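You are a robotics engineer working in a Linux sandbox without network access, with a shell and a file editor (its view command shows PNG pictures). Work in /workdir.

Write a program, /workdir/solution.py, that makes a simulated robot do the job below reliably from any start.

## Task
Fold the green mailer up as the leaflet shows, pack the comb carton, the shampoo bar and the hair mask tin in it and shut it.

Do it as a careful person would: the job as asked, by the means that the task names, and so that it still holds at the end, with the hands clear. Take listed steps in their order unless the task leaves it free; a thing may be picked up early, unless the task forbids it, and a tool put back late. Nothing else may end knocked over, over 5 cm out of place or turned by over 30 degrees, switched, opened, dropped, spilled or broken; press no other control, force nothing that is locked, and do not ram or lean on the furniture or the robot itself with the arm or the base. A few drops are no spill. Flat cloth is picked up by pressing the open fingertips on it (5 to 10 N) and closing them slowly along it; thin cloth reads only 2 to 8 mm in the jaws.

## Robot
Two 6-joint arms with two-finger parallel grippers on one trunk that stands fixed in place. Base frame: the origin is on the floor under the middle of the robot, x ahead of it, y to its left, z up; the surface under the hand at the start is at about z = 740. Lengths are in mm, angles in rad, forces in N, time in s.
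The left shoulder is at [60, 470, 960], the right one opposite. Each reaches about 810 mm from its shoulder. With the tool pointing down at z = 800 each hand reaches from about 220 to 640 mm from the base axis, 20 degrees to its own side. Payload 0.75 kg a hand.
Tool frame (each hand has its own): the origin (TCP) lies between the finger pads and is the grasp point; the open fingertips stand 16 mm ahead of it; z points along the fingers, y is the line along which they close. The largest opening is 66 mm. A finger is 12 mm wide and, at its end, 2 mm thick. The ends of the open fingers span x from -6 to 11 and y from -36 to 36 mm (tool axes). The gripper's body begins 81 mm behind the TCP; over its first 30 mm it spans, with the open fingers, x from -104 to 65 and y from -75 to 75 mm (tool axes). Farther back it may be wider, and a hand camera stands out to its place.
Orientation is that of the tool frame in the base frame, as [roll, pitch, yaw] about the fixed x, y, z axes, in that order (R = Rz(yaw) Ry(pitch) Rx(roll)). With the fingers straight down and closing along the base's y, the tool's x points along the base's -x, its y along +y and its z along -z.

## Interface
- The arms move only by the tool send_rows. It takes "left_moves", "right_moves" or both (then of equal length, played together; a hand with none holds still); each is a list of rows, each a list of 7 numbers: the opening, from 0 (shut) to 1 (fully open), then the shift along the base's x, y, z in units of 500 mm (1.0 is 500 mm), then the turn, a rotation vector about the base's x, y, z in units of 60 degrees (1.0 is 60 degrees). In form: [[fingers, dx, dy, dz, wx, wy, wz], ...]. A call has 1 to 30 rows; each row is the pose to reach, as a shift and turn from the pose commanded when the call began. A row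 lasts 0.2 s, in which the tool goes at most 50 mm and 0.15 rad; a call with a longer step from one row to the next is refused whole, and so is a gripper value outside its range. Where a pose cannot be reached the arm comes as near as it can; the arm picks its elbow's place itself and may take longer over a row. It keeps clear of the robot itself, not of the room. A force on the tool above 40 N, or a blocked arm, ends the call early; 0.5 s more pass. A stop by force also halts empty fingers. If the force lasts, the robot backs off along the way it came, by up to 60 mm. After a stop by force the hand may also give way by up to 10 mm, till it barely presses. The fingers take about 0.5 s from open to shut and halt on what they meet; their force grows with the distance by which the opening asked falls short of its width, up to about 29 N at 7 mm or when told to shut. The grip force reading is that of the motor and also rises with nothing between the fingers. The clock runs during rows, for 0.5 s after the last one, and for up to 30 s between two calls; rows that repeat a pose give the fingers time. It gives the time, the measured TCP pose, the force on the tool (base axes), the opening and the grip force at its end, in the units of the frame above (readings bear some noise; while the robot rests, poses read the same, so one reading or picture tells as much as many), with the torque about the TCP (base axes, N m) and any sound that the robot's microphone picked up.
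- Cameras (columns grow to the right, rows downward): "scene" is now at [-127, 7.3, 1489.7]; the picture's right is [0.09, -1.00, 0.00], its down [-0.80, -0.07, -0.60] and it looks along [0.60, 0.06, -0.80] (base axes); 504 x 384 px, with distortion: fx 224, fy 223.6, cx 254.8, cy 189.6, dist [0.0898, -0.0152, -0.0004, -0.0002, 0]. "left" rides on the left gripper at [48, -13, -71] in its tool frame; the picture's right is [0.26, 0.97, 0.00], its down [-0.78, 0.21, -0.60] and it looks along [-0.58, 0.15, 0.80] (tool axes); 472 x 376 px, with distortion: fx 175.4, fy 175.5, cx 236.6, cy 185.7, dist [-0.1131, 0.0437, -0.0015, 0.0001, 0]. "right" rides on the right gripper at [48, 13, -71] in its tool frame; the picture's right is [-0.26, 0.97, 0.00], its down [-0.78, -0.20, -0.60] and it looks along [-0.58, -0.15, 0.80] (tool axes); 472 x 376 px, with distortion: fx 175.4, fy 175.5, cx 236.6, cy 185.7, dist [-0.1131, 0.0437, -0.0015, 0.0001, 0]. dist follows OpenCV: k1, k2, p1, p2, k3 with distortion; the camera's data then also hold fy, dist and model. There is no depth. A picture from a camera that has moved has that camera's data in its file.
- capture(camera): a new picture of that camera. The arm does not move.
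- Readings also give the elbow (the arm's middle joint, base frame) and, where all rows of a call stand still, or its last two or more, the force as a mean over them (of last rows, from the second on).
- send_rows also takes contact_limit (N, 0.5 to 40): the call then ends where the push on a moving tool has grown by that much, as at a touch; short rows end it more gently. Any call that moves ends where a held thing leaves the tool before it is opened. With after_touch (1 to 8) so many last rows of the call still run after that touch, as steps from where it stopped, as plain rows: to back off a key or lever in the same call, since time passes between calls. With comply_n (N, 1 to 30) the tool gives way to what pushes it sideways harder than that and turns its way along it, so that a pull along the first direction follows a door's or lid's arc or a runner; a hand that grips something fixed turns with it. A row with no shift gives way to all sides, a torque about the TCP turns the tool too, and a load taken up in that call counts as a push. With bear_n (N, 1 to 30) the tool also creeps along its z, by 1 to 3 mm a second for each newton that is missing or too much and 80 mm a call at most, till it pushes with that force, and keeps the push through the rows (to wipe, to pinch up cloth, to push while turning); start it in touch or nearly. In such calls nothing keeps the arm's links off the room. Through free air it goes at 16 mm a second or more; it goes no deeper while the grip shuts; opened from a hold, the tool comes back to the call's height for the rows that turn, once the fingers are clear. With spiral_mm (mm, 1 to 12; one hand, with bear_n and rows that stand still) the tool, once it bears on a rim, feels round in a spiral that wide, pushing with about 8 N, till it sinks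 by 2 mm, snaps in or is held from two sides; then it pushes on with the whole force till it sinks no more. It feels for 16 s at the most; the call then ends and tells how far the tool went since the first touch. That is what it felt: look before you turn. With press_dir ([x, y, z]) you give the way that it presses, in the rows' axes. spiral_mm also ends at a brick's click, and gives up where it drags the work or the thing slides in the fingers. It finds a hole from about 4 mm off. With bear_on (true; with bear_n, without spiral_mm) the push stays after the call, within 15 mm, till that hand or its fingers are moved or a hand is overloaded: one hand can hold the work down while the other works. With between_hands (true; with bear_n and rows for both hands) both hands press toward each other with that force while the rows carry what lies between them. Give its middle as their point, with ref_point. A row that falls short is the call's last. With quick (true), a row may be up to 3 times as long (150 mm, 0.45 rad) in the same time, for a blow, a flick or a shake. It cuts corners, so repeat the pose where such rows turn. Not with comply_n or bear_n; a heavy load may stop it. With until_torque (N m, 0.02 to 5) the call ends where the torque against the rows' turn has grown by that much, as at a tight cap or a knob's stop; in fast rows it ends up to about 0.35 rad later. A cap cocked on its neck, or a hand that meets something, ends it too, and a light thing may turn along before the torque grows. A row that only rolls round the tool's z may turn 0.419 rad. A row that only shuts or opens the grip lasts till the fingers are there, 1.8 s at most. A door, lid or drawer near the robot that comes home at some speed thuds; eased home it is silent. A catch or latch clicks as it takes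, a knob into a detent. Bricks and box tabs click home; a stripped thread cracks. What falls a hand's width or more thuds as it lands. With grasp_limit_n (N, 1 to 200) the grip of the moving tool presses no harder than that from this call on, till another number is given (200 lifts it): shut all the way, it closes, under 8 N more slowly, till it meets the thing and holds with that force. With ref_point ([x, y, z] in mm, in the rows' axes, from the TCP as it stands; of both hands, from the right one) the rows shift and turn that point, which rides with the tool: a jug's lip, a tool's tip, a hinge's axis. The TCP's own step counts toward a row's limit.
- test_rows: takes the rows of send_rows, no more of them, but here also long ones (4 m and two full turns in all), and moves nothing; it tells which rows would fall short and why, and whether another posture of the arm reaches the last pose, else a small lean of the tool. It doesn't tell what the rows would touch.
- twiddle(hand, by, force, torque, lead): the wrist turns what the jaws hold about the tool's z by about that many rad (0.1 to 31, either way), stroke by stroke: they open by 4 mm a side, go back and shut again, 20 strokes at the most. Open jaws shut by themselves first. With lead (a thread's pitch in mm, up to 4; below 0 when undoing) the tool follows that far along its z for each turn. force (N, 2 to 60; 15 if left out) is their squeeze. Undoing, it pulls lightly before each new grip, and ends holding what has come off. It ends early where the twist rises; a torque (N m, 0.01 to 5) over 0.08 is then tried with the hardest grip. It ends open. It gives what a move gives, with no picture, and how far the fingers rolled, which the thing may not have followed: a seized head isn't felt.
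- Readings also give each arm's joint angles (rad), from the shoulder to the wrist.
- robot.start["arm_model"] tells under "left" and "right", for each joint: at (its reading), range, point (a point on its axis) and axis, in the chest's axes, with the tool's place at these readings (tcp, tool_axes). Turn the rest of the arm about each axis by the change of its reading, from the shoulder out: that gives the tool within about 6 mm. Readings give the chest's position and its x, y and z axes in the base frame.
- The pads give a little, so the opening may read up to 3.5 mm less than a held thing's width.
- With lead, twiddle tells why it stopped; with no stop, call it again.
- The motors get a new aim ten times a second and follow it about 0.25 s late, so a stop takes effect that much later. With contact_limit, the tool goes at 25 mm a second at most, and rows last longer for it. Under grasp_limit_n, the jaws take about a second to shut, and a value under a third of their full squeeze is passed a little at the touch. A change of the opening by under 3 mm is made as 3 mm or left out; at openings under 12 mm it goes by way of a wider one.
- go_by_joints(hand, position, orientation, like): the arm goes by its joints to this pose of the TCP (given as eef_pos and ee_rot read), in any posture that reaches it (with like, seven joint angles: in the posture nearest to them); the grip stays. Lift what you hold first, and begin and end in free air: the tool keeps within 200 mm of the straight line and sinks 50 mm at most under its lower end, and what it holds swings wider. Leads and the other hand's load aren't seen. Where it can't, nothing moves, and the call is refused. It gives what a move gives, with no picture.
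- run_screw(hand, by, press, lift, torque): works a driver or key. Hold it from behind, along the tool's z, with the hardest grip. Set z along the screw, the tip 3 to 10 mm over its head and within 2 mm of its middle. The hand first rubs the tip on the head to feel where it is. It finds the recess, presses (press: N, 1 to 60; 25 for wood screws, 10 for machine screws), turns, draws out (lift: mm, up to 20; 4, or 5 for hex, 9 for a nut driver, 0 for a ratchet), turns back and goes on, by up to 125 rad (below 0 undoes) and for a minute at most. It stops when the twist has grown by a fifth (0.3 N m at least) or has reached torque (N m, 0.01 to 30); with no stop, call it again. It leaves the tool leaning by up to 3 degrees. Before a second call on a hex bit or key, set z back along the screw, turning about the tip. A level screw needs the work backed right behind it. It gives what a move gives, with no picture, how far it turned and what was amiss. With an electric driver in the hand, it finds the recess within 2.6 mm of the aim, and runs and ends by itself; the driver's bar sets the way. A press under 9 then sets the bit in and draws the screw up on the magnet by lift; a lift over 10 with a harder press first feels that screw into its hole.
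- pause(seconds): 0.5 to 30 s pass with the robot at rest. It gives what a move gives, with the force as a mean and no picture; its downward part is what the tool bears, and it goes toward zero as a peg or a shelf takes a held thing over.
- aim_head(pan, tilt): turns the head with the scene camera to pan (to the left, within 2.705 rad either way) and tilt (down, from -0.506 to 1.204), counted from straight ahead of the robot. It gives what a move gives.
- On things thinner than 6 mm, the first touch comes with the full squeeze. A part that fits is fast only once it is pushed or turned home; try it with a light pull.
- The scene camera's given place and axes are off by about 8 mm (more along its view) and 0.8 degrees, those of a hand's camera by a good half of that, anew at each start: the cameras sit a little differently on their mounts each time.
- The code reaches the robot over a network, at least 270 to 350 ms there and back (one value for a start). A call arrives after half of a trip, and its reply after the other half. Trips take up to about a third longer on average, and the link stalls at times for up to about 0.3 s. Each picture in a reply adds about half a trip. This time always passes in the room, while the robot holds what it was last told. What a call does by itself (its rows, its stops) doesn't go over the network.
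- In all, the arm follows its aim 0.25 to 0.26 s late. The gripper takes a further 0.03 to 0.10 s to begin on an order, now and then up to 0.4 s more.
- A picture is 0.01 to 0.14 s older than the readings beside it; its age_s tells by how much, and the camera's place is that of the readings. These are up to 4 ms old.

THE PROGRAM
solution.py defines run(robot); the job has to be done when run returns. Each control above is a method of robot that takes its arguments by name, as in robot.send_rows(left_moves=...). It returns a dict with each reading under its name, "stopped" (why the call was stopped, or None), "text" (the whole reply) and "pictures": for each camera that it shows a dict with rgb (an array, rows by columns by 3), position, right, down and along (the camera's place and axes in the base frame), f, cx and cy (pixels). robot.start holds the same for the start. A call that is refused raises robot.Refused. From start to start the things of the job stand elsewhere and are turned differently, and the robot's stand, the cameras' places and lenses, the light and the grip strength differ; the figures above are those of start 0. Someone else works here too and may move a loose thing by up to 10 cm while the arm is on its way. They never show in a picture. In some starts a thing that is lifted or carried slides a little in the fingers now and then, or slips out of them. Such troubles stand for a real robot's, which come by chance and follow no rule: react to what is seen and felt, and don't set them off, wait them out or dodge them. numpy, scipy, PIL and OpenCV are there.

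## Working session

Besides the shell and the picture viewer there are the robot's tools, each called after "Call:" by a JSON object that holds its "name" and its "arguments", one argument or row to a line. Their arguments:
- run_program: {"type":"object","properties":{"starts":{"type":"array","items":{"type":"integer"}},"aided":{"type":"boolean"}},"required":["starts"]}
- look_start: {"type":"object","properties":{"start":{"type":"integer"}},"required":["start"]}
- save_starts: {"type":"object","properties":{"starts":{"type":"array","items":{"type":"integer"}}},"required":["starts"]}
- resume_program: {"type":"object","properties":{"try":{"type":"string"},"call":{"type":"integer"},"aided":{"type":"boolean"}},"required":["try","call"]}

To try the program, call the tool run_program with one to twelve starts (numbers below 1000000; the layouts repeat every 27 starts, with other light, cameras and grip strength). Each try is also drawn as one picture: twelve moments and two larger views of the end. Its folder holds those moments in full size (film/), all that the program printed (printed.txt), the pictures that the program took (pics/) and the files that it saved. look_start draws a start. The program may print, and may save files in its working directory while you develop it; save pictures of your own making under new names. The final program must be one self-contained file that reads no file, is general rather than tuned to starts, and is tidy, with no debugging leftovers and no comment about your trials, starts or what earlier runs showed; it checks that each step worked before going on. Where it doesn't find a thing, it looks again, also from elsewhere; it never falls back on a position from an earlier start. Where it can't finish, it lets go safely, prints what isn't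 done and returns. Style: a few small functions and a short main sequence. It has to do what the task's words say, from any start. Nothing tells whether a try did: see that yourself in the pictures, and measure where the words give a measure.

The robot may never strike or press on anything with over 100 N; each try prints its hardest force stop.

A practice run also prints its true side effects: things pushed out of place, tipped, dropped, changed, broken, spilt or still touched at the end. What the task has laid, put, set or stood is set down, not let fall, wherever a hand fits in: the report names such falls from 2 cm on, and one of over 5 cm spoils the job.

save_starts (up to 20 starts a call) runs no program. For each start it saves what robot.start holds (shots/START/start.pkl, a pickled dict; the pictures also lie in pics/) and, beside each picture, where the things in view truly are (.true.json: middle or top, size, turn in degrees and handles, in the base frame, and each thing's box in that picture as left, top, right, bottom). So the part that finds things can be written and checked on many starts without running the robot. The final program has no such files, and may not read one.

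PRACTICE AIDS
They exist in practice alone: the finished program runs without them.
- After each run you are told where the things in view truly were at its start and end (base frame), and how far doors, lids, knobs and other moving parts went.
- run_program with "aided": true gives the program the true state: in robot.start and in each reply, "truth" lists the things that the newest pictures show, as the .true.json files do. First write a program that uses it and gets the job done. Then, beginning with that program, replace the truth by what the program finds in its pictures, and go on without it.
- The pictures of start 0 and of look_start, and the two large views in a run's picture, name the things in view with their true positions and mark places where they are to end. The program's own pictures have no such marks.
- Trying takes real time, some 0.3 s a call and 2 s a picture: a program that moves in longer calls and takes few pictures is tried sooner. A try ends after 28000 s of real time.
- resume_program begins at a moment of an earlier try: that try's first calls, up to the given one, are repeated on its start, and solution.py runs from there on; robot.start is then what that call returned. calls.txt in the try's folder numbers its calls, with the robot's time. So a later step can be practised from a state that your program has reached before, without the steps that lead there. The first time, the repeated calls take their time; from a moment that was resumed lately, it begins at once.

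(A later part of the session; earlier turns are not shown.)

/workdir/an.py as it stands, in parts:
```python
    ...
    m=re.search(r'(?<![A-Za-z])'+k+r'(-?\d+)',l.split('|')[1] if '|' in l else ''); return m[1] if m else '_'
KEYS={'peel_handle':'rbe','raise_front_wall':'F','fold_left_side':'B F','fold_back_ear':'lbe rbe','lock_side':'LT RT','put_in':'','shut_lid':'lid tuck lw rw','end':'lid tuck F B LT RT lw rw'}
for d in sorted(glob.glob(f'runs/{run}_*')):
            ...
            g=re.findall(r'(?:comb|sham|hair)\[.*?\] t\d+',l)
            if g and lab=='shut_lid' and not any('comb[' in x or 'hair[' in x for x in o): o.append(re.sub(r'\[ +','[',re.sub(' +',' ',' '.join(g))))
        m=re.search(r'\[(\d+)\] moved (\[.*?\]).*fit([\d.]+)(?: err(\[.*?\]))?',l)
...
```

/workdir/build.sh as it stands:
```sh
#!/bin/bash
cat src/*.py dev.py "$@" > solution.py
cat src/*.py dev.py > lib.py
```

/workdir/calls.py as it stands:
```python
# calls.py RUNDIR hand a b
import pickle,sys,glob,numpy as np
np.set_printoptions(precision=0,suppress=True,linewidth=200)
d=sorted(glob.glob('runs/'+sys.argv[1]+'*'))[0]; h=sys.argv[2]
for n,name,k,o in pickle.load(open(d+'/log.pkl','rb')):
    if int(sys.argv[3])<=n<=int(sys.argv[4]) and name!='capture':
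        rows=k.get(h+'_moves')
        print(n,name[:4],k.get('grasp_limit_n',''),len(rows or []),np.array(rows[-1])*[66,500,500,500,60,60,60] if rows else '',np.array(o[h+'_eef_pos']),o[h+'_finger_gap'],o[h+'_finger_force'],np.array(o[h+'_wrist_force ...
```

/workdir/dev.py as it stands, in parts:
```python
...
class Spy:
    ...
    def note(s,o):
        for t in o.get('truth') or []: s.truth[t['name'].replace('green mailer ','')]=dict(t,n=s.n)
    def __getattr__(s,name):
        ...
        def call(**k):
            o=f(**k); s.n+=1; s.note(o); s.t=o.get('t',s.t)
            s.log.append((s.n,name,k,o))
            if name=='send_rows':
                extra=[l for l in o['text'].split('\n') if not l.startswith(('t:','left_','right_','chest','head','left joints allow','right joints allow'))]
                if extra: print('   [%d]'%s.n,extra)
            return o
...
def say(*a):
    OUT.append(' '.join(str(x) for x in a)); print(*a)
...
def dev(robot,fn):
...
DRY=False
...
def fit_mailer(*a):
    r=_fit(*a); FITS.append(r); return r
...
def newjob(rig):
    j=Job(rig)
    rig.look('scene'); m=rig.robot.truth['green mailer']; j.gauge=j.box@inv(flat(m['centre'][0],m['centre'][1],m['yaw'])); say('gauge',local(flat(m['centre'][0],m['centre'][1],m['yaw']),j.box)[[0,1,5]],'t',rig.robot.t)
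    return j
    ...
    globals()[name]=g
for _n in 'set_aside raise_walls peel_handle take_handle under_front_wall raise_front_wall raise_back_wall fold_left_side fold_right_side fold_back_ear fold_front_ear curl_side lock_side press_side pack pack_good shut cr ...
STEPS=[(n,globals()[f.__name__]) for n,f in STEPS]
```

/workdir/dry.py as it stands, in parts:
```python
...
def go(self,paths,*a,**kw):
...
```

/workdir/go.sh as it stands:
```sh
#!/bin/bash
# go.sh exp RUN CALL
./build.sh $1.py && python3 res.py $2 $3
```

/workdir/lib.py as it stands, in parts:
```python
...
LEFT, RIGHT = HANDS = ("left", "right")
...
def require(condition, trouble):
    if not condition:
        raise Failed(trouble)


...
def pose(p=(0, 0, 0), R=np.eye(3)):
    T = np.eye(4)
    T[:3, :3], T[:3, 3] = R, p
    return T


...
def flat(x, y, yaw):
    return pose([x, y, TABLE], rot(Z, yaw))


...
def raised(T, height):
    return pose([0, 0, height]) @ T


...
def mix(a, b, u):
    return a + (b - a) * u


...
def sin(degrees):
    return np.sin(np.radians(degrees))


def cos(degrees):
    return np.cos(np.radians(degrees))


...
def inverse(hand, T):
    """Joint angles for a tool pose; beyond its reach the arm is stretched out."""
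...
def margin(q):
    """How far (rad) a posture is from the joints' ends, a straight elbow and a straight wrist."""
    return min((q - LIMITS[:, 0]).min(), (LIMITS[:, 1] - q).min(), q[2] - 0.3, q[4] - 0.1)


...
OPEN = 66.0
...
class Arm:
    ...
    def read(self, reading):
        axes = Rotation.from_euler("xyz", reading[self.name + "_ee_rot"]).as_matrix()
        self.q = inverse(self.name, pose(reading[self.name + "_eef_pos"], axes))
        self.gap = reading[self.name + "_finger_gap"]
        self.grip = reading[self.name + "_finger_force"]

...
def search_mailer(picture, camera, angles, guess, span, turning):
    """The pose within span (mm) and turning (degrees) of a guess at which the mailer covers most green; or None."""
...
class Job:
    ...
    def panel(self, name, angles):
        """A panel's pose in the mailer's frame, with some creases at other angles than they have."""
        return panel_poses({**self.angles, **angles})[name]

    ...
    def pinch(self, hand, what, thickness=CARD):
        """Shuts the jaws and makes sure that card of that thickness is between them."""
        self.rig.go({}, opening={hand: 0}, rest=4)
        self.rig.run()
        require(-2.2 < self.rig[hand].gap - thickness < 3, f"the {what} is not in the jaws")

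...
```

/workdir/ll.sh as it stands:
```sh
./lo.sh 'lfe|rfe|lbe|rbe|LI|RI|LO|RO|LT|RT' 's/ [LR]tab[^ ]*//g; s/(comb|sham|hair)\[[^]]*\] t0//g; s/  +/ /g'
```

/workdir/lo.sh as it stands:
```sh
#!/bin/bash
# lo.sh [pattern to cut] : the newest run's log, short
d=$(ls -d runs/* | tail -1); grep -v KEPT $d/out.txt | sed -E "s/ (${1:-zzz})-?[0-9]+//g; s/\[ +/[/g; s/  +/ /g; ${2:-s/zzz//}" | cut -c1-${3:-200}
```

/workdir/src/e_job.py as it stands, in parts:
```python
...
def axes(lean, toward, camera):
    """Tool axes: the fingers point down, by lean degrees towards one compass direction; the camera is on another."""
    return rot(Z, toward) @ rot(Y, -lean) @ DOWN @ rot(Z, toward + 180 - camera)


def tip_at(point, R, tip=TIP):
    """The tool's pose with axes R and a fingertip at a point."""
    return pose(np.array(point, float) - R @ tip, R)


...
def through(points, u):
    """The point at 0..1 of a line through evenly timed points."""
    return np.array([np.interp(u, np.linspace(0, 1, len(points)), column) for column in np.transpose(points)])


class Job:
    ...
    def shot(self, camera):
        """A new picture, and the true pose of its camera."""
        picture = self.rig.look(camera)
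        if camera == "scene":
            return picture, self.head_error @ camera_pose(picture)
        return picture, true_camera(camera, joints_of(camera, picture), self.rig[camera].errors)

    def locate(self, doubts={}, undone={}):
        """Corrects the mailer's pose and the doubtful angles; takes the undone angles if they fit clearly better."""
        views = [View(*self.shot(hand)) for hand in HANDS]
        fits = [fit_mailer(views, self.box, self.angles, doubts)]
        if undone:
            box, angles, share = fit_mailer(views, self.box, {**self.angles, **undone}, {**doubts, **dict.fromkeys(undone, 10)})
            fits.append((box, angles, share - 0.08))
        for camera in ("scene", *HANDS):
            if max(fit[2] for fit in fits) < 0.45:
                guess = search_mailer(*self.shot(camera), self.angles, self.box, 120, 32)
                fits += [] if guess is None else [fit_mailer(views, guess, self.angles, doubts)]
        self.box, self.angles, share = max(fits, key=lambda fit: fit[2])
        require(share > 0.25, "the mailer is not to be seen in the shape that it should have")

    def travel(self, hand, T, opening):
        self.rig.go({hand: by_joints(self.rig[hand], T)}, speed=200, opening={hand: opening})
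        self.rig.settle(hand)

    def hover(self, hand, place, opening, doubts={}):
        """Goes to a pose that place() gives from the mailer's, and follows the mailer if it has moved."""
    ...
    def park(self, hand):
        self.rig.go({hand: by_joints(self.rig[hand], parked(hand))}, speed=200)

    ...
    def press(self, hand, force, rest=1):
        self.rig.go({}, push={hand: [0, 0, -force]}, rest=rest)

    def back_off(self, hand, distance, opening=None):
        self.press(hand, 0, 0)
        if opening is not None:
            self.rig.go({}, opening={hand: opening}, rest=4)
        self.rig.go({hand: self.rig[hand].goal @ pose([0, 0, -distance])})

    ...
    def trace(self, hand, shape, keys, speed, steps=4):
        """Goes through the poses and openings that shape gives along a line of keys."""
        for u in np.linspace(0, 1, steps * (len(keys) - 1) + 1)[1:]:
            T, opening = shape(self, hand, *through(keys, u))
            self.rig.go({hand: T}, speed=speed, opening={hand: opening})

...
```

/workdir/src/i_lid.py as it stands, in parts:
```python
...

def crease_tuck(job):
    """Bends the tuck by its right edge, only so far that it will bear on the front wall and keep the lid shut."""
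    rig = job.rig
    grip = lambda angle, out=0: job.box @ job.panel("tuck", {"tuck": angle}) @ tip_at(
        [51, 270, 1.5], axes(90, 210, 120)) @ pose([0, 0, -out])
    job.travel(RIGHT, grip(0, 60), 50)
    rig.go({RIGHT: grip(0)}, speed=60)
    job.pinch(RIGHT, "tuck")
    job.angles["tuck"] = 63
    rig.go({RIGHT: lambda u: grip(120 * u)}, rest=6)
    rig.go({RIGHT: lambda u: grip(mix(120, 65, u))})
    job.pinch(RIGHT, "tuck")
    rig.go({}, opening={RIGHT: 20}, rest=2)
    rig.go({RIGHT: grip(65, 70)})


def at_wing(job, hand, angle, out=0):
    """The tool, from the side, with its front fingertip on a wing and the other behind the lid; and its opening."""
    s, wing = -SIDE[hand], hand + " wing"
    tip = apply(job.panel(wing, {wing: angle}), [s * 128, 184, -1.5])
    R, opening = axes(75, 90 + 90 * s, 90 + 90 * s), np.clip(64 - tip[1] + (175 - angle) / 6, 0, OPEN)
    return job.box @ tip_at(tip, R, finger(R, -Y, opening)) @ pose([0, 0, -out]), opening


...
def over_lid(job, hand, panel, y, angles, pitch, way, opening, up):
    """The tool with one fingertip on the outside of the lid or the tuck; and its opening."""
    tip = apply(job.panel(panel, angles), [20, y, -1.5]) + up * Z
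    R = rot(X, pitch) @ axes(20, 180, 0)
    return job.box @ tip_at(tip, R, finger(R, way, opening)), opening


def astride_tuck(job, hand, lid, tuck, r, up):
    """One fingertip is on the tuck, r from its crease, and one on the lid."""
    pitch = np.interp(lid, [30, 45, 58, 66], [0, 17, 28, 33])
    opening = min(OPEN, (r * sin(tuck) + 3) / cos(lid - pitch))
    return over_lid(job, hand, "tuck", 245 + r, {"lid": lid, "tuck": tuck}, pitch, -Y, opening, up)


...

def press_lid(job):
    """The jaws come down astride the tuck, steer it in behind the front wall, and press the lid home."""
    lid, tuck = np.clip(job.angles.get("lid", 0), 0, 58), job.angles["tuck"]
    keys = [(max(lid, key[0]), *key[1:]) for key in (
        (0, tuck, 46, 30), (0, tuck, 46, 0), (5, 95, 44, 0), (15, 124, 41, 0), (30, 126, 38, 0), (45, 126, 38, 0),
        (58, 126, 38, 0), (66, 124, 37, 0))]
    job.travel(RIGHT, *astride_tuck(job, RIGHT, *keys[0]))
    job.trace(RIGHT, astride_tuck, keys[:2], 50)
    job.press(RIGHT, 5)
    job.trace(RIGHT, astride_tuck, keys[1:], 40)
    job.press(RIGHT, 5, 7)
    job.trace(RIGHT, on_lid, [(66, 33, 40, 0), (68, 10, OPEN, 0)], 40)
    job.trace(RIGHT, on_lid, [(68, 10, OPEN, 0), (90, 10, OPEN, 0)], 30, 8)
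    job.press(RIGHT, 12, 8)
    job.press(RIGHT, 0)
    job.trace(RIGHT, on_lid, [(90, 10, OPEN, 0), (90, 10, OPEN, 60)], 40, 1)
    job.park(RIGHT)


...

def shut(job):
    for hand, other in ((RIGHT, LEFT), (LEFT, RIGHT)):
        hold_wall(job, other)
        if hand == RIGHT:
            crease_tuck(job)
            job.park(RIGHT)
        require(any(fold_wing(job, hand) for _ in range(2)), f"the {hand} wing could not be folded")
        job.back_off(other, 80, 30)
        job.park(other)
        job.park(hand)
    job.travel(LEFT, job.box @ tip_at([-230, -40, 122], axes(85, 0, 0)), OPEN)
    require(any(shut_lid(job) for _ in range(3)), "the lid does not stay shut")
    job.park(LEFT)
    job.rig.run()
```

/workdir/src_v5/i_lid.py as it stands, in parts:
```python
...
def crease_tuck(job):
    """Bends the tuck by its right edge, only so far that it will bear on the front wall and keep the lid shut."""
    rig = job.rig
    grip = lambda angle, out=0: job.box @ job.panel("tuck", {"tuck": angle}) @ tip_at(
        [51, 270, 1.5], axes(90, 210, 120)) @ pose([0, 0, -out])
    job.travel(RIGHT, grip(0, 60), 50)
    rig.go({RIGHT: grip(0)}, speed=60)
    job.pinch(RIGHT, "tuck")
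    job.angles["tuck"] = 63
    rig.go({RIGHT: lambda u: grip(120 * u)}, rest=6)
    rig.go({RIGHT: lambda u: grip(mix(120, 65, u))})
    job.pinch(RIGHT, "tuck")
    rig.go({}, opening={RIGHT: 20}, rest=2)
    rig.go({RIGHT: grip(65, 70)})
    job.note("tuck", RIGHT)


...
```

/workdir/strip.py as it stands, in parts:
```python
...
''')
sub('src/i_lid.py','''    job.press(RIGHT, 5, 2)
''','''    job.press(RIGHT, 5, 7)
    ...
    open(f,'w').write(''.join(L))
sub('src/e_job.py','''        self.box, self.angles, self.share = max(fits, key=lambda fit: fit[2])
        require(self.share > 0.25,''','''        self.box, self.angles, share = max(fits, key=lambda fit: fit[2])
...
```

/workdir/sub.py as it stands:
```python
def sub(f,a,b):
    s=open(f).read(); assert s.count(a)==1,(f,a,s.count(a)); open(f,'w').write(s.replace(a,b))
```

```bash
cd /workdir; python3 - <<'EOF'
from sub import sub
s=open('src/i_lid.py').read()
a=s.index('def press_lid'); b=s.index('def shut(job)')
s=s[:a]+'''def steady_box(job):
    """Shut left fingertips hold the box down by the top of its wall."""
    over = lambda z: job.box @ tip_at([-89, -25, z], axes(50, 0, 270))
    job.hover(LEFT, lambda: over(108), 0, {"tuck": 4, "lid": 4})
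    job.rig.go({LEFT: over(73)}, speed=40)
    job.press(LEFT, 15, 3)


def raise_lid(job):
    """Shut fingers get under a half shut lid and bend it back, so that it stands again."""
    at = lambda r, angle: job.box @ tip_at([25, 59 - r * sin(angle), 71 + r * cos(angle)], axes(80, 125, 35))
    keys = [(186, 81), (126, 71), (107, 50), (105, 25), (105, 0), (105, -32)]
    job.travel(RIGHT, raised(at(*keys[0]), 40), 0)
    job.rig.go({RIGHT: at(*keys[0])})
    job.rig.go({RIGHT: lambda u: at(*through(keys, u))}, speed=60, rest=10)
    job.rig.go({RIGHT: at(130, 45)})
    job.back_off(RIGHT, 70)
    job.park(RIGHT)
    job.angles["lid"] = 12


def steer_tuck(job):
    """The jaws come down astride the tuck, bend it, and steer it in behind the front wall."""
    lid, tuck = np.clip(job.angles.get("lid", 0), 0, 30), job.angles["tuck"]
    keys = [(max(lid, key[0]), *key[1:]) for key in (
        (0, tuck, 46, 30), (0, tuck, 46, 0), (5, 95, 44, 0), (15, 124, 41, 0), (30, 130, 38, 2), (45, 132, 38, 6),
        (57, 132, 38, 6), (66, 126, 37, 2))]
    job.travel(RIGHT, *astride_tuck(job, RIGHT, *keys[0]))
    job.trace(RIGHT, astride_tuck, keys[:2], 50)
    job.press(RIGHT, 5)
    job.trace(RIGHT, astride_tuck, keys[1:], 30)


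def press_lid(job):
    job.trace(RIGHT, on_lid, [(66, 33, 40, 0), (68, 10, OPEN, 0)], 40)
    job.trace(RIGHT, on_lid, [(68, 10, OPEN, 0), (90, 10, OPEN, 0)], 30, 8)
    job.press(RIGHT, 12, 8)
    job.press(RIGHT, 0)
    job.trace(RIGHT, on_lid, [(90, 10, OPEN, 0), (90, 10, OPEN, 60)], 40, 1)
    job.park(RIGHT)


def look_at_lid(job, doubts, undone={}):
    job.travel(LEFT, job.box @ tip_at([-230, -40, 122], axes(85, 0, 0)), OPEN)
    job.locate(doubts, undone)


def shut_lid(job):
    """Tells whether the lid has stayed shut."""
    if job.angles.get("lid", 0) > 25:
        steady_box(job)
        raise_lid(job)
        job.back_off(LEFT, 90)
        look_at_lid(job, {"tuck": 8, "lid": 10})
    steady_box(job)
    steer_tuck(job)
    job.back_off(LEFT, 90)
    press_lid(job)
    job.angles.update({"lid": 91, "tuck": 89})
    look_at_lid(job, {"lid": 3}, {"lid": 50, "tuck": 60})
    return job.angles["lid"] > 83


'''+s[b:]
open('src/i_lid.py','w').write(s)
sub('src/i_lid.py','''    job.travel(LEFT, job.box @ tip_at([-230, -40, 122], axes(85, 0, 0)), OPEN)
    require(any''','''    require(any''')
sub('src/i_lid.py','[20, y, -1.5]','[8, y, -1.5]')
s=open('src/e_job.py').read()
a=s.index('        fits = [fit_mailer(views'); b=s.index('        self.box, self.angles, share')
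s=s[:a]+'''
        def fit_from(guess):
            yield fit_mailer(views, guess, self.angles, doubts)
            if undone:
                *fit, share = fit_mailer(views, guess, {**self.angles, **undone}, {**doubts, **dict.fromkeys(undone, 10)})
                yield *fit, share - 0.08
        fits = list(fit_from(self.box))
        for camera in ("scene", *HANDS):
            if max(fit[2] for fit in fits) < 0.45:
                guess = search_mailer(*self.shot(camera), self.angles, self.box, 120, 32)
                fits += [] if guess is None else fit_from(guess)
'''+s[b:]
open('src/e_job.py','w').write(s)
sub('dev.py','crease_tuck fold_wing shut_lid','crease_tuck fold_wing shut_lid raise_lid steer_tuck press_lid')
EOF
cat > e57.py <<'EOF'
_rl=raise_lid
def raise_lid(j): _rl(j); j.note('raised',LEFT,'scene')
_st=steer_tuck
def steer_tuck(j): _st(j); j.note('steered',LEFT,'scene')
def main(rig,j):
    say(shut_lid(j)); j.park(LEFT); j.note('end','scene')
def run(robot): dev(robot,main)
EOF
python3 dry.py e57.py 080_start116 312; ./go.sh e57 080_start116 312
```

```text
0 FAILED the right hand cannot reach [537. -47. 903.] go 40
/workdir/runs/080_start116
```

```bash
cd /workdir; ./build.sh; cat > t5.py <<'EOF'
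exec(open('lib.py').read())
for box in (flat(437,-26,-83),flat(445,-15,-90),flat(420,-30,-78)):
  print('--')
  for lean in (60,70,80):
    for head in (110,125,140,155):
      r=[]
      for cam in (head-90,head,head+90):
        at = lambda r, angle: box @ tip_at([25, 59 - r * sin(angle), 71 + r * cos(angle)], axes(lean, head, cam))
        keys = [(186, 81), (126, 71), (107, 50), (105, 25), (105, 0), (105, -20),(105,-32)]
        r.append(' '.join('%3d'%(100*margin(inverse(RIGHT,at(*k)))) for k in keys[:1]+keys[2::2]+keys[-2:-1]))
      print(lean,head,' | '.join(r))
EOF
python3 t5.py | head -27
```

```text
--
60 110  65  43  27  20  22 |  65  44  27  19  22 |  65  43  26  14  18
60 125  54  26   2  -4  -2 |  55  27   3  -3  -2 |  54  26   2  -3  -8
60 140  -4  26  18  12  18 |  -6  27  19  22  21 |  -7  27  19  23  21
60 155  51  43  19   4   8 |  51  44  47  51  51 |  53  44  48  50  51
70 110  69  65  43  35  37 |  68  65  44  35  38 |  69  65  43  34  37
70 125  47  23   5  -5  -5 |  45  22   4  -3  -7 |  45  21   3  -2  -8
70 140  -5  22  38  36  36 |  -6  23  39  37  37 |  -7  24  38  37  37
70 155  40  65  58  43  48 |  41  65  59  48  55 |  42  65  59  48  55
80 110  57  64  58  50  54 |  57  63  57  49  52 |  58  64  56  49  52
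80 125  42  17   1  -6  -6 |  41  16   0  -5  -7 |  40  15   0  -4  -8
80 140  -5  16  41  50  50 |  -6  17  41  50  50 |  -7  18  42  50  52
80 155  36  64  59  43  50 |  37  63  58  42  49 |  38  63  58  42  49
--
60 110  70  54  40  33  35 |  69  54  40  32  35 |  70  52  18   7  10
60 125  56  32  11   3   5 |  56  32  11   3   5 |  56  31  11   2   5
60 140  32  -7   5   9   7 |  30  -8   6   9   8 |  29  -6   6  10   8
60 155  18  32  21   5   9 |  19  32  34  40  37 |  20  32  34  40  38
70 110  61  66  52  43  46 |  61  66  52  44  46 |  62  67  52  43  46
70 125  68  55  34  26  28 |  67  54  34  27  29 |  68  53  34  26  28
70 140  23  -8  25  29  29 |  22  -8  26  29  30 |  21  -7  28  29  29
70 155  12  54  47  49  48 |  13  54  48  49  48 |  14  56  48  49  48
80 110  51  58  59  47  53 |  51  58  59  47  52 |  52  59  60  48  53
80 125  57  43  29  16  21 |  56  42  27  15  20 |  57  41  27  14  19
80 140  20  -8  14  29  24 |  19  -8  15  30  25 |  18  -7  16  31  26
80 155  10  42  61  46  53 |  11  42  60  45  52 |  12  43  60  46  52
--
```

```bash
cd /workdir; sed -i 's/axes(80, 125, 35))/axes(68, 105, 105))/' src/i_lid.py; python3 dry.py e57.py 080_start116 312; ./go.sh e57 080_start116 312
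```

```text
   30s raised {'r.plat': 133, 'r.mount-lid': 0, 'r.mount-tuck': 0, 'r.mount-right wing': 0, 'r.fing-lid': 1, 'r.fing-tuck': 0} 
   53s steered {'r.fing-tuck': 0, 'r.fing-lid': 0, 'r.rail-tuck': 0, 'r.cam-tuck': 0} 
True
   75s end {'r.rail-tuck': 0, 'r.fing-tuck': 0} 
0 rows time 75
/workdir/runs/080_start116
```

```bash
cd /workdir; python3 - <<'EOF'
from sub import sub
s=open('src/i_lid.py').read()
a=s.index('def raise_lid'); b=s.index('def steer_tuck')
s=s[:a]+'''def raise_lid(job):
    """Bends a half shut lid back by its tuck, so that it stands again."""
    take_tuck(job)
    for lid, rest in ((-35, 10), (5, 0)):
        swing_tuck(job, {"lid": lid, "tuck": 63}, rest)
    leave_tuck(job)


'''+s[b:]
a=s.index('def crease_tuck'); b=s.index('def at_wing')
s=s[:a]+'''def tuck_grip(job, angles={}, out=0):
    return job.box @ job.panel("tuck", angles) @ tip_at([51, 270, 1.5], axes(90, 210, 120)) @ pose([0, 0, -out])


def take_tuck(job):
    """Pinches the tuck by its right edge."""
    job.travel(RIGHT, tuck_grip(job, out=60), 50)
    job.rig.go({RIGHT: tuck_grip(job)}, speed=60)
    job.pinch(RIGHT, "tuck")


def swing_tuck(job, angles, rest):
    start = {name: job.angles.get(name, 0) for name in angles}
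    job.rig.go({RIGHT: lambda u: tuck_grip(job, {name: mix(start[name], angles[name], u) for name in angles})}, rest=rest)
    job.angles.update(angles)


def leave_tuck(job):
    job.pinch(RIGHT, "tuck")
    job.rig.go({}, opening={RIGHT: 20}, rest=2)
    job.rig.go({RIGHT: tuck_grip(job, out=70)})
    job.park(RIGHT)


def crease_tuck(job):
    """Bends the tuck only so far that it will bear on the front wall and keep the lid shut."""
    take_tuck(job)
    swing_tuck(job, {"tuck": 120}, 6)
    swing_tuck(job, {"tuck": 64}, 0)
    leave_tuck(job)


'''+s[b:]
open('src/i_lid.py','w').write(s)
sub('src/i_lid.py','''            crease_tuck(job)
            job.park(RIGHT)
''','''            crease_tuck(job)
''')
EOF
python3 dry.py e57.py 080_start116 312; ./go.sh e57 080_start116 312
```

```text
   28s raised {'r.fing-right wing': 10, 'r.fing-lid': 10, 'r.fing-tuck': 0} 
   52s steered {'r.fing-tuck': 0, 'r.fing-lid': 0, 'r.cam-tuck': 0, 'r.rail-tuck': 0} 
True
   74s end {'r.rail-tuck': 0, 'r.fing-tuck': 0, 'r.rail-right wing': 10} 
0 rows time 74
/workdir/runs/080_start116
```

Call:
{"name": "resume_program", "arguments": {
  "try": "runs/080_start116",
  "call": 312,
  "aided": true
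}}

```text
start 116: the program ran to its end; ended at 980 s after 17 calls; force stops 0; side effects: none; picture: runs/085_start116/film.png
truly, at the start (base frame, mm): green mailer middle [353.0, -99.0, 741.0], turned -116.0 degrees; comb carton middle [586.0, 181.0, 748.0], turned -138.0 degrees; green mailer inside top [357.0, -101.0, 743.0], turned -116.0 degrees; shampoo bar middle [316.0, 224.0, 750.0], turned 36.0 degrees; hair mask tin middle [472.0, 226.0, 749.0], turned 7.0 degrees; green mailer left inner wall middle [445.0, 85.0, 741.0], turned to 0.0 degrees (shut 90.0, open 0.0); green mailer front wall middle [269.0, -57.0, 741.0], turned to 0.0 degrees (shut 90.0, open 0.0); green mailer left outer wall middle [411.0, 16.0, 741.0], turned to -0.0 degrees (shut 90.0, open 0.0); green mailer back wall middle [438.0, -141.0, 741.0], turned to -0.0 degrees (shut 90.0, open 0.0); green mailer left front ear middle [322.0, 46.0, 741.0], turned to -0.0 degrees (shut 90.0, open 0.0); green mailer left wall top middle [428.0, 51.0, 741.0], turned to 0.0 degrees (shut 90.0, open 0.0); green mailer left back ear middle [488.0, -36.0, 741.0], turned to 0.0 degrees (shut 90.0, open 0.0); green mailer right outer wall middle [296.0, -215.0, 741.0], turned to -0.0 degrees (shut 90.0, open 0.0); green mailer right front ear middle [218.0, -162.0, 741.0], turned to -0.0 degrees (shut 90.0, open 0.0); green mailer right back ear middle [385.0, -245.0, 741.0], turned to 0.0 degrees (shut 90.0, open 0.0); green mailer right wall top middle [278.0, -249.0, 741.0], turned to 0.0 degrees (shut 90.0, open 0.0)
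truly, at the end (base frame, mm): green mailer middle [399.0, -91.0, 741.0], turned -111.0 degrees; comb carton middle [390.0, -90.0, 751.0], turned 69.0 degrees; green mailer inside top [402.0, -93.0, 743.0], turned -111.0 degrees; shampoo bar middle [418.0, -99.0, 766.0], turned -21.0 degrees; hair mask tin middle [427.0, -101.0, 783.0], turned -86.0 degrees; green mailer right lid wing middle [377.0, -166.0, 847.0], turned to 98.5 degrees (shut 90.0, open 0.0); green mailer left front ear middle [402.0, 4.0, 775.0], turned to 89.5 degrees (shut 90.0, open 0.0); green mailer left wall top middle [432.0, -7.0, 813.0], turned to 87.7 degrees (shut 90.0, open 0.0); green mailer right wall top middle [366.0, -175.0, 812.0], turned to 91.5 degrees (shut 90.0, open 0.0); green mailer left outer wall middle [433.0, -4.0, 777.0], turned to 89.6 degrees (shut 90.0, open 0.0); green mailer left lid wing middle [434.0, -21.0, 847.0], turned to 98.7 degrees (shut 90.0, open 0.0); green mailer left inner wall middle [430.0, -11.0, 778.0], turned to 91.7 degrees (shut 90.0, open 0.0); green mailer right outer wall middle [365.0, -178.0, 777.0], turned to 89.6 degrees (shut 90.0, open 0.0); green mailer right inner wall middle [367.0, -172.0, 777.0], turned to 88.0 degrees (shut 90.0, open 0.0); green mailer tuck flap middle [368.0, -79.0, 914.0], turned to 49.0 degrees (shut 90.0, open 0.0); green mailer lid middle [426.0, -102.0, 861.0], turned to 33.2 degrees (shut 90.0, open 0.0)
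truly, parts that move: green mailer left inner wall turns from 90 (shut) to 0 (open) degrees: 0 at the start, 0 to 91.7 on the way, 91.7 at the end; green mailer front wall turns from 90 (shut) to 0 (open) degrees: 0 at the start, 0 to 91.1 on the way, 90.6 at the end; green mailer left outer wall turns from 90 (shut) to 0 (open) degrees: -0 at the start, -0 to 89.6 on the way, 89.6 at the end; green mailer back wall turns from 90 (shut) to 0 (open) degrees: -0 at the start, -0 to 91.1 on the way, 89.3 at the end; green mailer left front ear turns from 90 (shut) to 0 (open) degrees: -0 at the start, -0 to 89.5 on the way, 89.5 at the end; green mailer left wall top turns from 90 (shut) to 0 (open) degrees: 0 at the start, 0 to 87.9 on the way, 87.7 at the end; green mailer left back ear turns from 90 (shut) to 0 (open) degrees: 0 at the start, 0 to 0 on the way, 0 at the end; green mailer right outer wall turns from 90 (shut) to 0 (open) degrees: -0 at the start, -0 to 89.6 on the way, 89.6 at the end
```

```bash
cd /workdir; ./ll.sh
```

```text
>> shut_lid
 [315] moved [-3.7 -0.5 -0. ] fit0.70 err[1.1 -0.7 1. ] tuck 52(54) lid 54(52)
[315 939s] steady_box box[437, -26, 741] -83 t0 | F91 B91 lid51 lw98 rw98 tuck54 | l [-87 -25 107] e[0 0 0] F[-10 10 5] g0
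>> raise_lid
[323 970s] raised box[399, -91, 741] -111 t0 | F90 B89 lid33 lw98 rw98 tuck49 sham[0 20 26] t23 hair[0 29 42] t23 | l [-97 -29 58] e[-8 -4 -15] F[-2 1 3] g0
 [329] moved [84.1 -44.1 1.6] fit0.10 err[21.9 14.3 30.6] tuck 63(49) lid -3(33)
[329 977s] look_at_lid box[399, -91, 741] -111 t0 | lid33 lw98 rw98 tuck49 sham[0 20 26] t23 hair[0 29 42] t23 | l [-314 13 121] e[0 0 0] F[1 -2 5] g66
EXC the mailer is not to be seen in the shape that it should have [('g', 1781), ('shut_lid', 1613), ('look_at_lid', 1604), ('_locate', 1748), ('locate', 880), ('require', 29)]
```

```bash
cd /workdir; python3 calls.py 085_start116 right 1 9 | cut -c1-200; python3 calls.py 085_start116 left 1 9 | cut -c1-200; ls runs/085_start116/film | tail -14
```

```text
00_899s.png
01_899s.png
02_947s.png
03_947s.png
04_947s.png
05_971s.png
06_971s.png
07_979s.png
08_979s.png
09_979s.png
10_980s.png
11_980s.png
```

View /workdir/runs/085_start116/film.png

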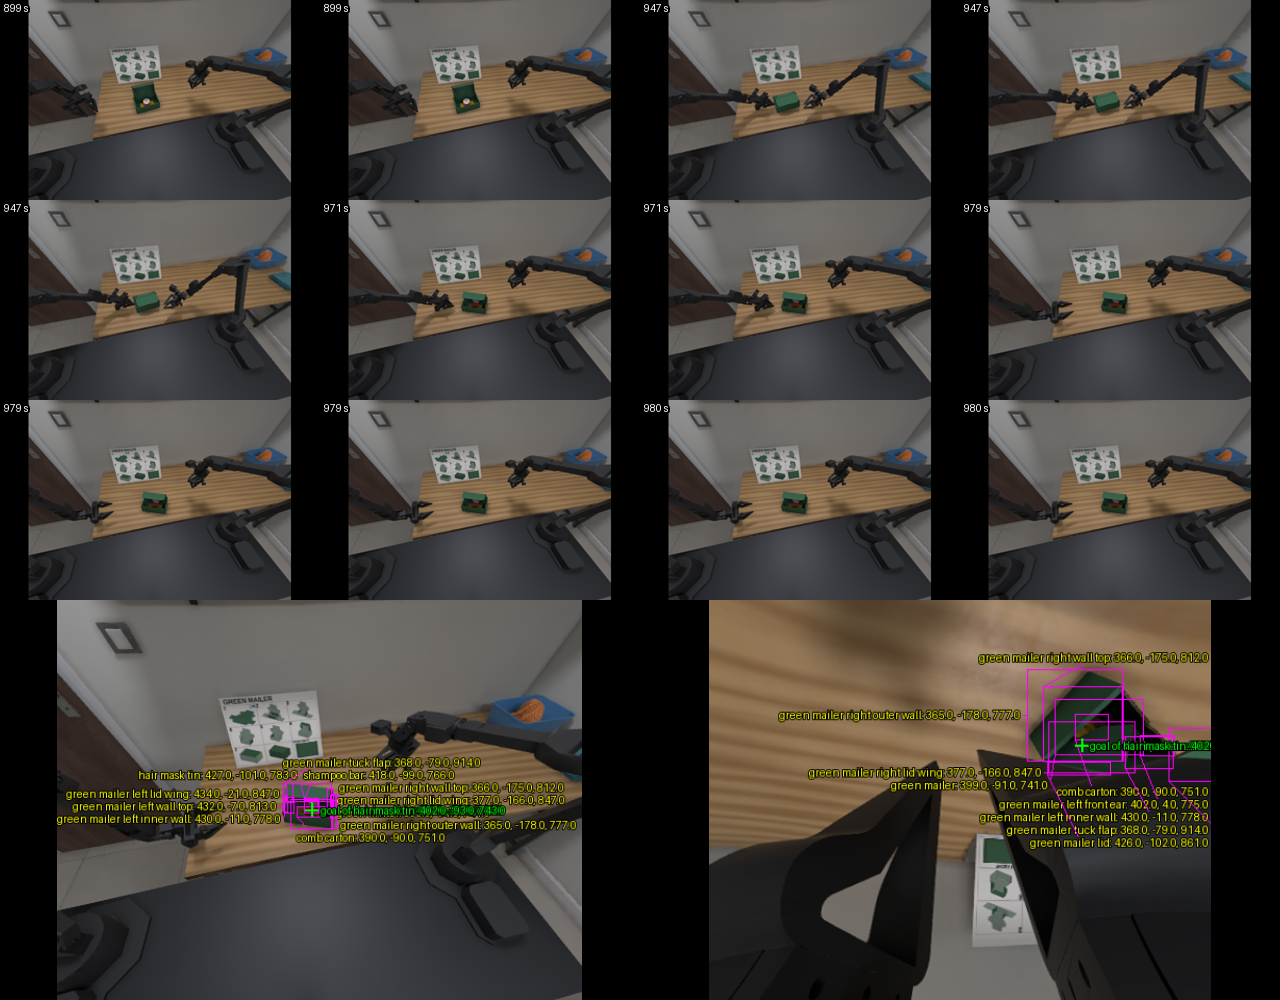

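```bash
cd /workdir; python3 - <<'EOF'
from sub import sub
s=open('src/i_lid.py').read()
a=s.index('def raise_lid'); b=s.index('def steer_tuck')
s=s[:a]+s[b:]
old=open('src_v5/i_lid.py').read()
ct=old[old.index('def crease_tuck'):old.index('def at_wing')].replace('    job.note("tuck", RIGHT)\n','    job.park(RIGHT)\n')
a=s.index('def tuck_grip'); b=s.index('def at_wing')
s=s[:a]+ct+s[b:]
a=s.index('def look_at_lid'); b=s.index('def shut(job)')
s=s[:a]+'''def shut_lid(job):
    """Tells whether the lid has stayed shut."""
    steady_box(job)
    steer_tuck(job)
    job.back_off(LEFT, 90)
    press_lid(job)
    job.angles.update({"lid": 91, "tuck": 89})
    job.travel(LEFT, job.box @ tip_at([-230, -40, 122], axes(85, 0, 0)), OPEN)
    job.locate({"lid": 3}, {"lid": 50, "tuck": 60})
    return job.angles["lid"] > 83


'''+s[b:]
open('src/i_lid.py','w').write(s)
sub('src/i_lid.py','np.clip(job.angles.get("lid", 0), 0, 30)','np.clip(job.angles.get("lid", 0), 0, 44)')
sub('dev.py','shut_lid raise_lid','shut_lid')
EOF
cat > e57.py <<'EOF'
_st=steer_tuck
def steer_tuck(j): _st(j); j.note('steered',LEFT,'scene')
def main(rig,j):
    say(shut_lid(j)); j.park(LEFT); j.note('end','scene')
def run(robot): dev(robot,main)
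EOF
python3 dry.py e57.py 080_start116 312; ./go.sh e57 080_start116 312
```

```text
   17s steered {'r.fing-tuck': 0, 'r.fing-lid': 0, 'r.cam-tuck': 7} 
True
   39s end {'r.fing-lid': 0, 'r.fing-tuck': 0, 'r.cam-lid': 1, 'r.cam-tuck': 0, 'r.cam-right wing': 7, 'r.rail-lid': 5, 'r.rail-tuck': 4} 
0 rows time 39
/workdir/runs/080_start116
```

Call:
{"name": "resume_program", "arguments": {
  "try": "runs/080_start116",
  "call": 312,
  "aided": true
}}

```text
start 116: the program ran to its end; ended at 984 s after 15 calls; force stops 0; side effects: none; picture: runs/086_start116/film.png
truly, at the start (base frame, mm): green mailer middle [353.0, -99.0, 741.0], turned -116.0 degrees; comb carton middle [586.0, 181.0, 748.0], turned -138.0 degrees; green mailer inside top [357.0, -101.0, 743.0], turned -116.0 degrees; shampoo bar middle [316.0, 224.0, 750.0], turned 36.0 degrees; hair mask tin middle [472.0, 226.0, 749.0], turned 7.0 degrees; green mailer left inner wall middle [445.0, 85.0, 741.0], turned to 0.0 degrees (shut 90.0, open 0.0); green mailer front wall middle [269.0, -57.0, 741.0], turned to 0.0 degrees (shut 90.0, open 0.0); green mailer left outer wall middle [411.0, 16.0, 741.0], turned to -0.0 degrees (shut 90.0, open 0.0); green mailer back wall middle [438.0, -141.0, 741.0], turned to -0.0 degrees (shut 90.0, open 0.0); green mailer left front ear middle [322.0, 46.0, 741.0], turned to -0.0 degrees (shut 90.0, open 0.0); green mailer left wall top middle [428.0, 51.0, 741.0], turned to 0.0 degrees (shut 90.0, open 0.0); green mailer left back ear middle [488.0, -36.0, 741.0], turned to 0.0 degrees (shut 90.0, open 0.0); green mailer right outer wall middle [296.0, -215.0, 741.0], turned to -0.0 degrees (shut 90.0, open 0.0); green mailer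 right front ear middle [218.0, -162.0, 741.0], turned to -0.0 degrees (shut 90.0, open 0.0); green mailer right back ear middle [385.0, -245.0, 741.0], turned to 0.0 degrees (shut 90.0, open 0.0); green mailer right wall top middle [278.0, -249.0, 741.0], turned to 0.0 degrees (shut 90.0, open 0.0)
truly, at the end (base frame, mm): green mailer middle [466.0, -20.0, 741.0], turned -80.0 degrees; green mailer right lid wing middle [475.0, -97.0, 824.0], turned to 98.6 degrees (shut 90.0, open 0.0); green mailer left wall top middle [450.0, 69.0, 813.0], turned to 87.8 degrees (shut 90.0, open 0.0); green mailer tuck flap middle [400.0, -31.0, 869.0], turned to 51.8 degrees (shut 90.0, open 0.0); green mailer left lid wing middle [448.0, 56.0, 824.0], turned to 98.8 degrees (shut 90.0, open 0.0); green mailer right outer wall middle [482.0, -112.0, 777.0], turned to 89.6 degrees (shut 90.0, open 0.0); green mailer right inner wall middle [481.0, -105.0, 777.0], turned to 88.0 degrees (shut 90.0, open 0.0); green mailer left outer wall middle [450.0, 73.0, 777.0], turned to 89.6 degrees (shut 90.0, open 0.0); green mailer lid middle [476.0, -18.0, 845.0], turned to 54.0 degrees (shut 90.0, open 0.0); green mailer front wall middle [408.0, -30.0, 777.0], turned to 90.9 degrees (shut 90.0, open 0.0)
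truly, parts that move: green mailer left inner wall turns from 90 (shut) to 0 (open) degrees: 0 at the start, 0 to 0 on the way, 0 at the end; green mailer front wall turns from 90 (shut) to 0 (open) degrees: 0 at the start, 0 to 91.1 on the way, 90.9 at the end; green mailer left outer wall turns from 90 (shut) to 0 (open) degrees: -0 at the start, -0 to 89.6 on the way, 89.6 at the end; green mailer back wall turns from 90 (shut) to 0 (open) degrees: -0 at the start, -0 to 91.1 on the way, 90.8 at the end; green mailer left front ear turns from 90 (shut) to 0 (open) degrees: -0 at the start, -0 to -0 on the way, -0 at the end; green mailer left wall top turns from 90 (shut) to 0 (open) degrees: 0 at the start, 0 to 87.8 on the way, 87.8 at the end; green mailer left back ear turns from 90 (shut) to 0 (open) degrees: 0 at the start, 0 to 0 on the way, 0 at the end; green mailer right outer wall turns from 90 (shut) to 0 (open) degrees: -0 at the start, -0 to 89.6 on the way, 89.6 at the end
```

```bash
cd /workdir; ./ll.sh
```

```text
>> shut_lid
 [315] moved [-4.1 -0.4 -0.3] fit0.71 err[0.8 -0.6 0.7] tuck 52(54) lid 54(52)
[315 939s] steady_box box[437, -26, 741] -83 t0 | F91 B91 lid51 lw98 rw98 tuck54 | l [-87 -26 107] e[0 0 0] F[-8 8 4] g0
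>> steer_tuck
[320 956s] steered box[466, -20, 741] -80 t0 | F90 B90 lid74 lw98 rw98 tuck67 | l [-99 -31 49] e[-10 -6 -23] F[0 0 -2] g0 | r [13 -26 88] e[4 -2 -8] F[2 4 6] g40
>> press_lid
 [325] moved [1.5 26.4 1.8] fit0.74 lid 57(54) tuck 50(52) ALT +0.28 lid57 tuck50
[325 976s] shut_lid box[466, -20, 741] -80 t0? | F90 lid54 lw98 rw98 tuck51 | l [-234 -59 122] e[0 0 0] F[5 -2 5] g66
FALSE shut_lid
False
[327 984s] end box[466, -20, 741] -80 t0 | F90 lid54 lw98 rw98 tuck51
```

```bash
cd /workdir; sed -i 's/any(shut_lid(job) for _ in range(3))/any(shut_lid(job) for _ in range(2))/' src/i_lid.py; cat > e40.py <<'EOF'
_st=steer_tuck
def steer_tuck(j): _st(j); j.note('steered',LEFT,'scene')
def main(rig,j=None):
    j=j or newjob(rig)
    for name,step in STEPS[globals().get('FROM',0):]: step(j)
    if not DRY: j.note('end','scene',LEFT,RIGHT)
def run(robot): dev(robot,main)
EOF
python3 - <<'EOF'
from sub import sub
sub('an.py',"'shut_lid':'lid tuck lw rw'","'steered':'lid tuck','steady_box':'lid tuck lw rw'")
sub('an.py',"lab=='shut_lid'","lab=='steady_box'")
sub('dev.py',"if name=='send_rows':","if name in('send_rows','go_by_joints'):")
EOF
./build.sh e40.py
```

```text
(no output)
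```

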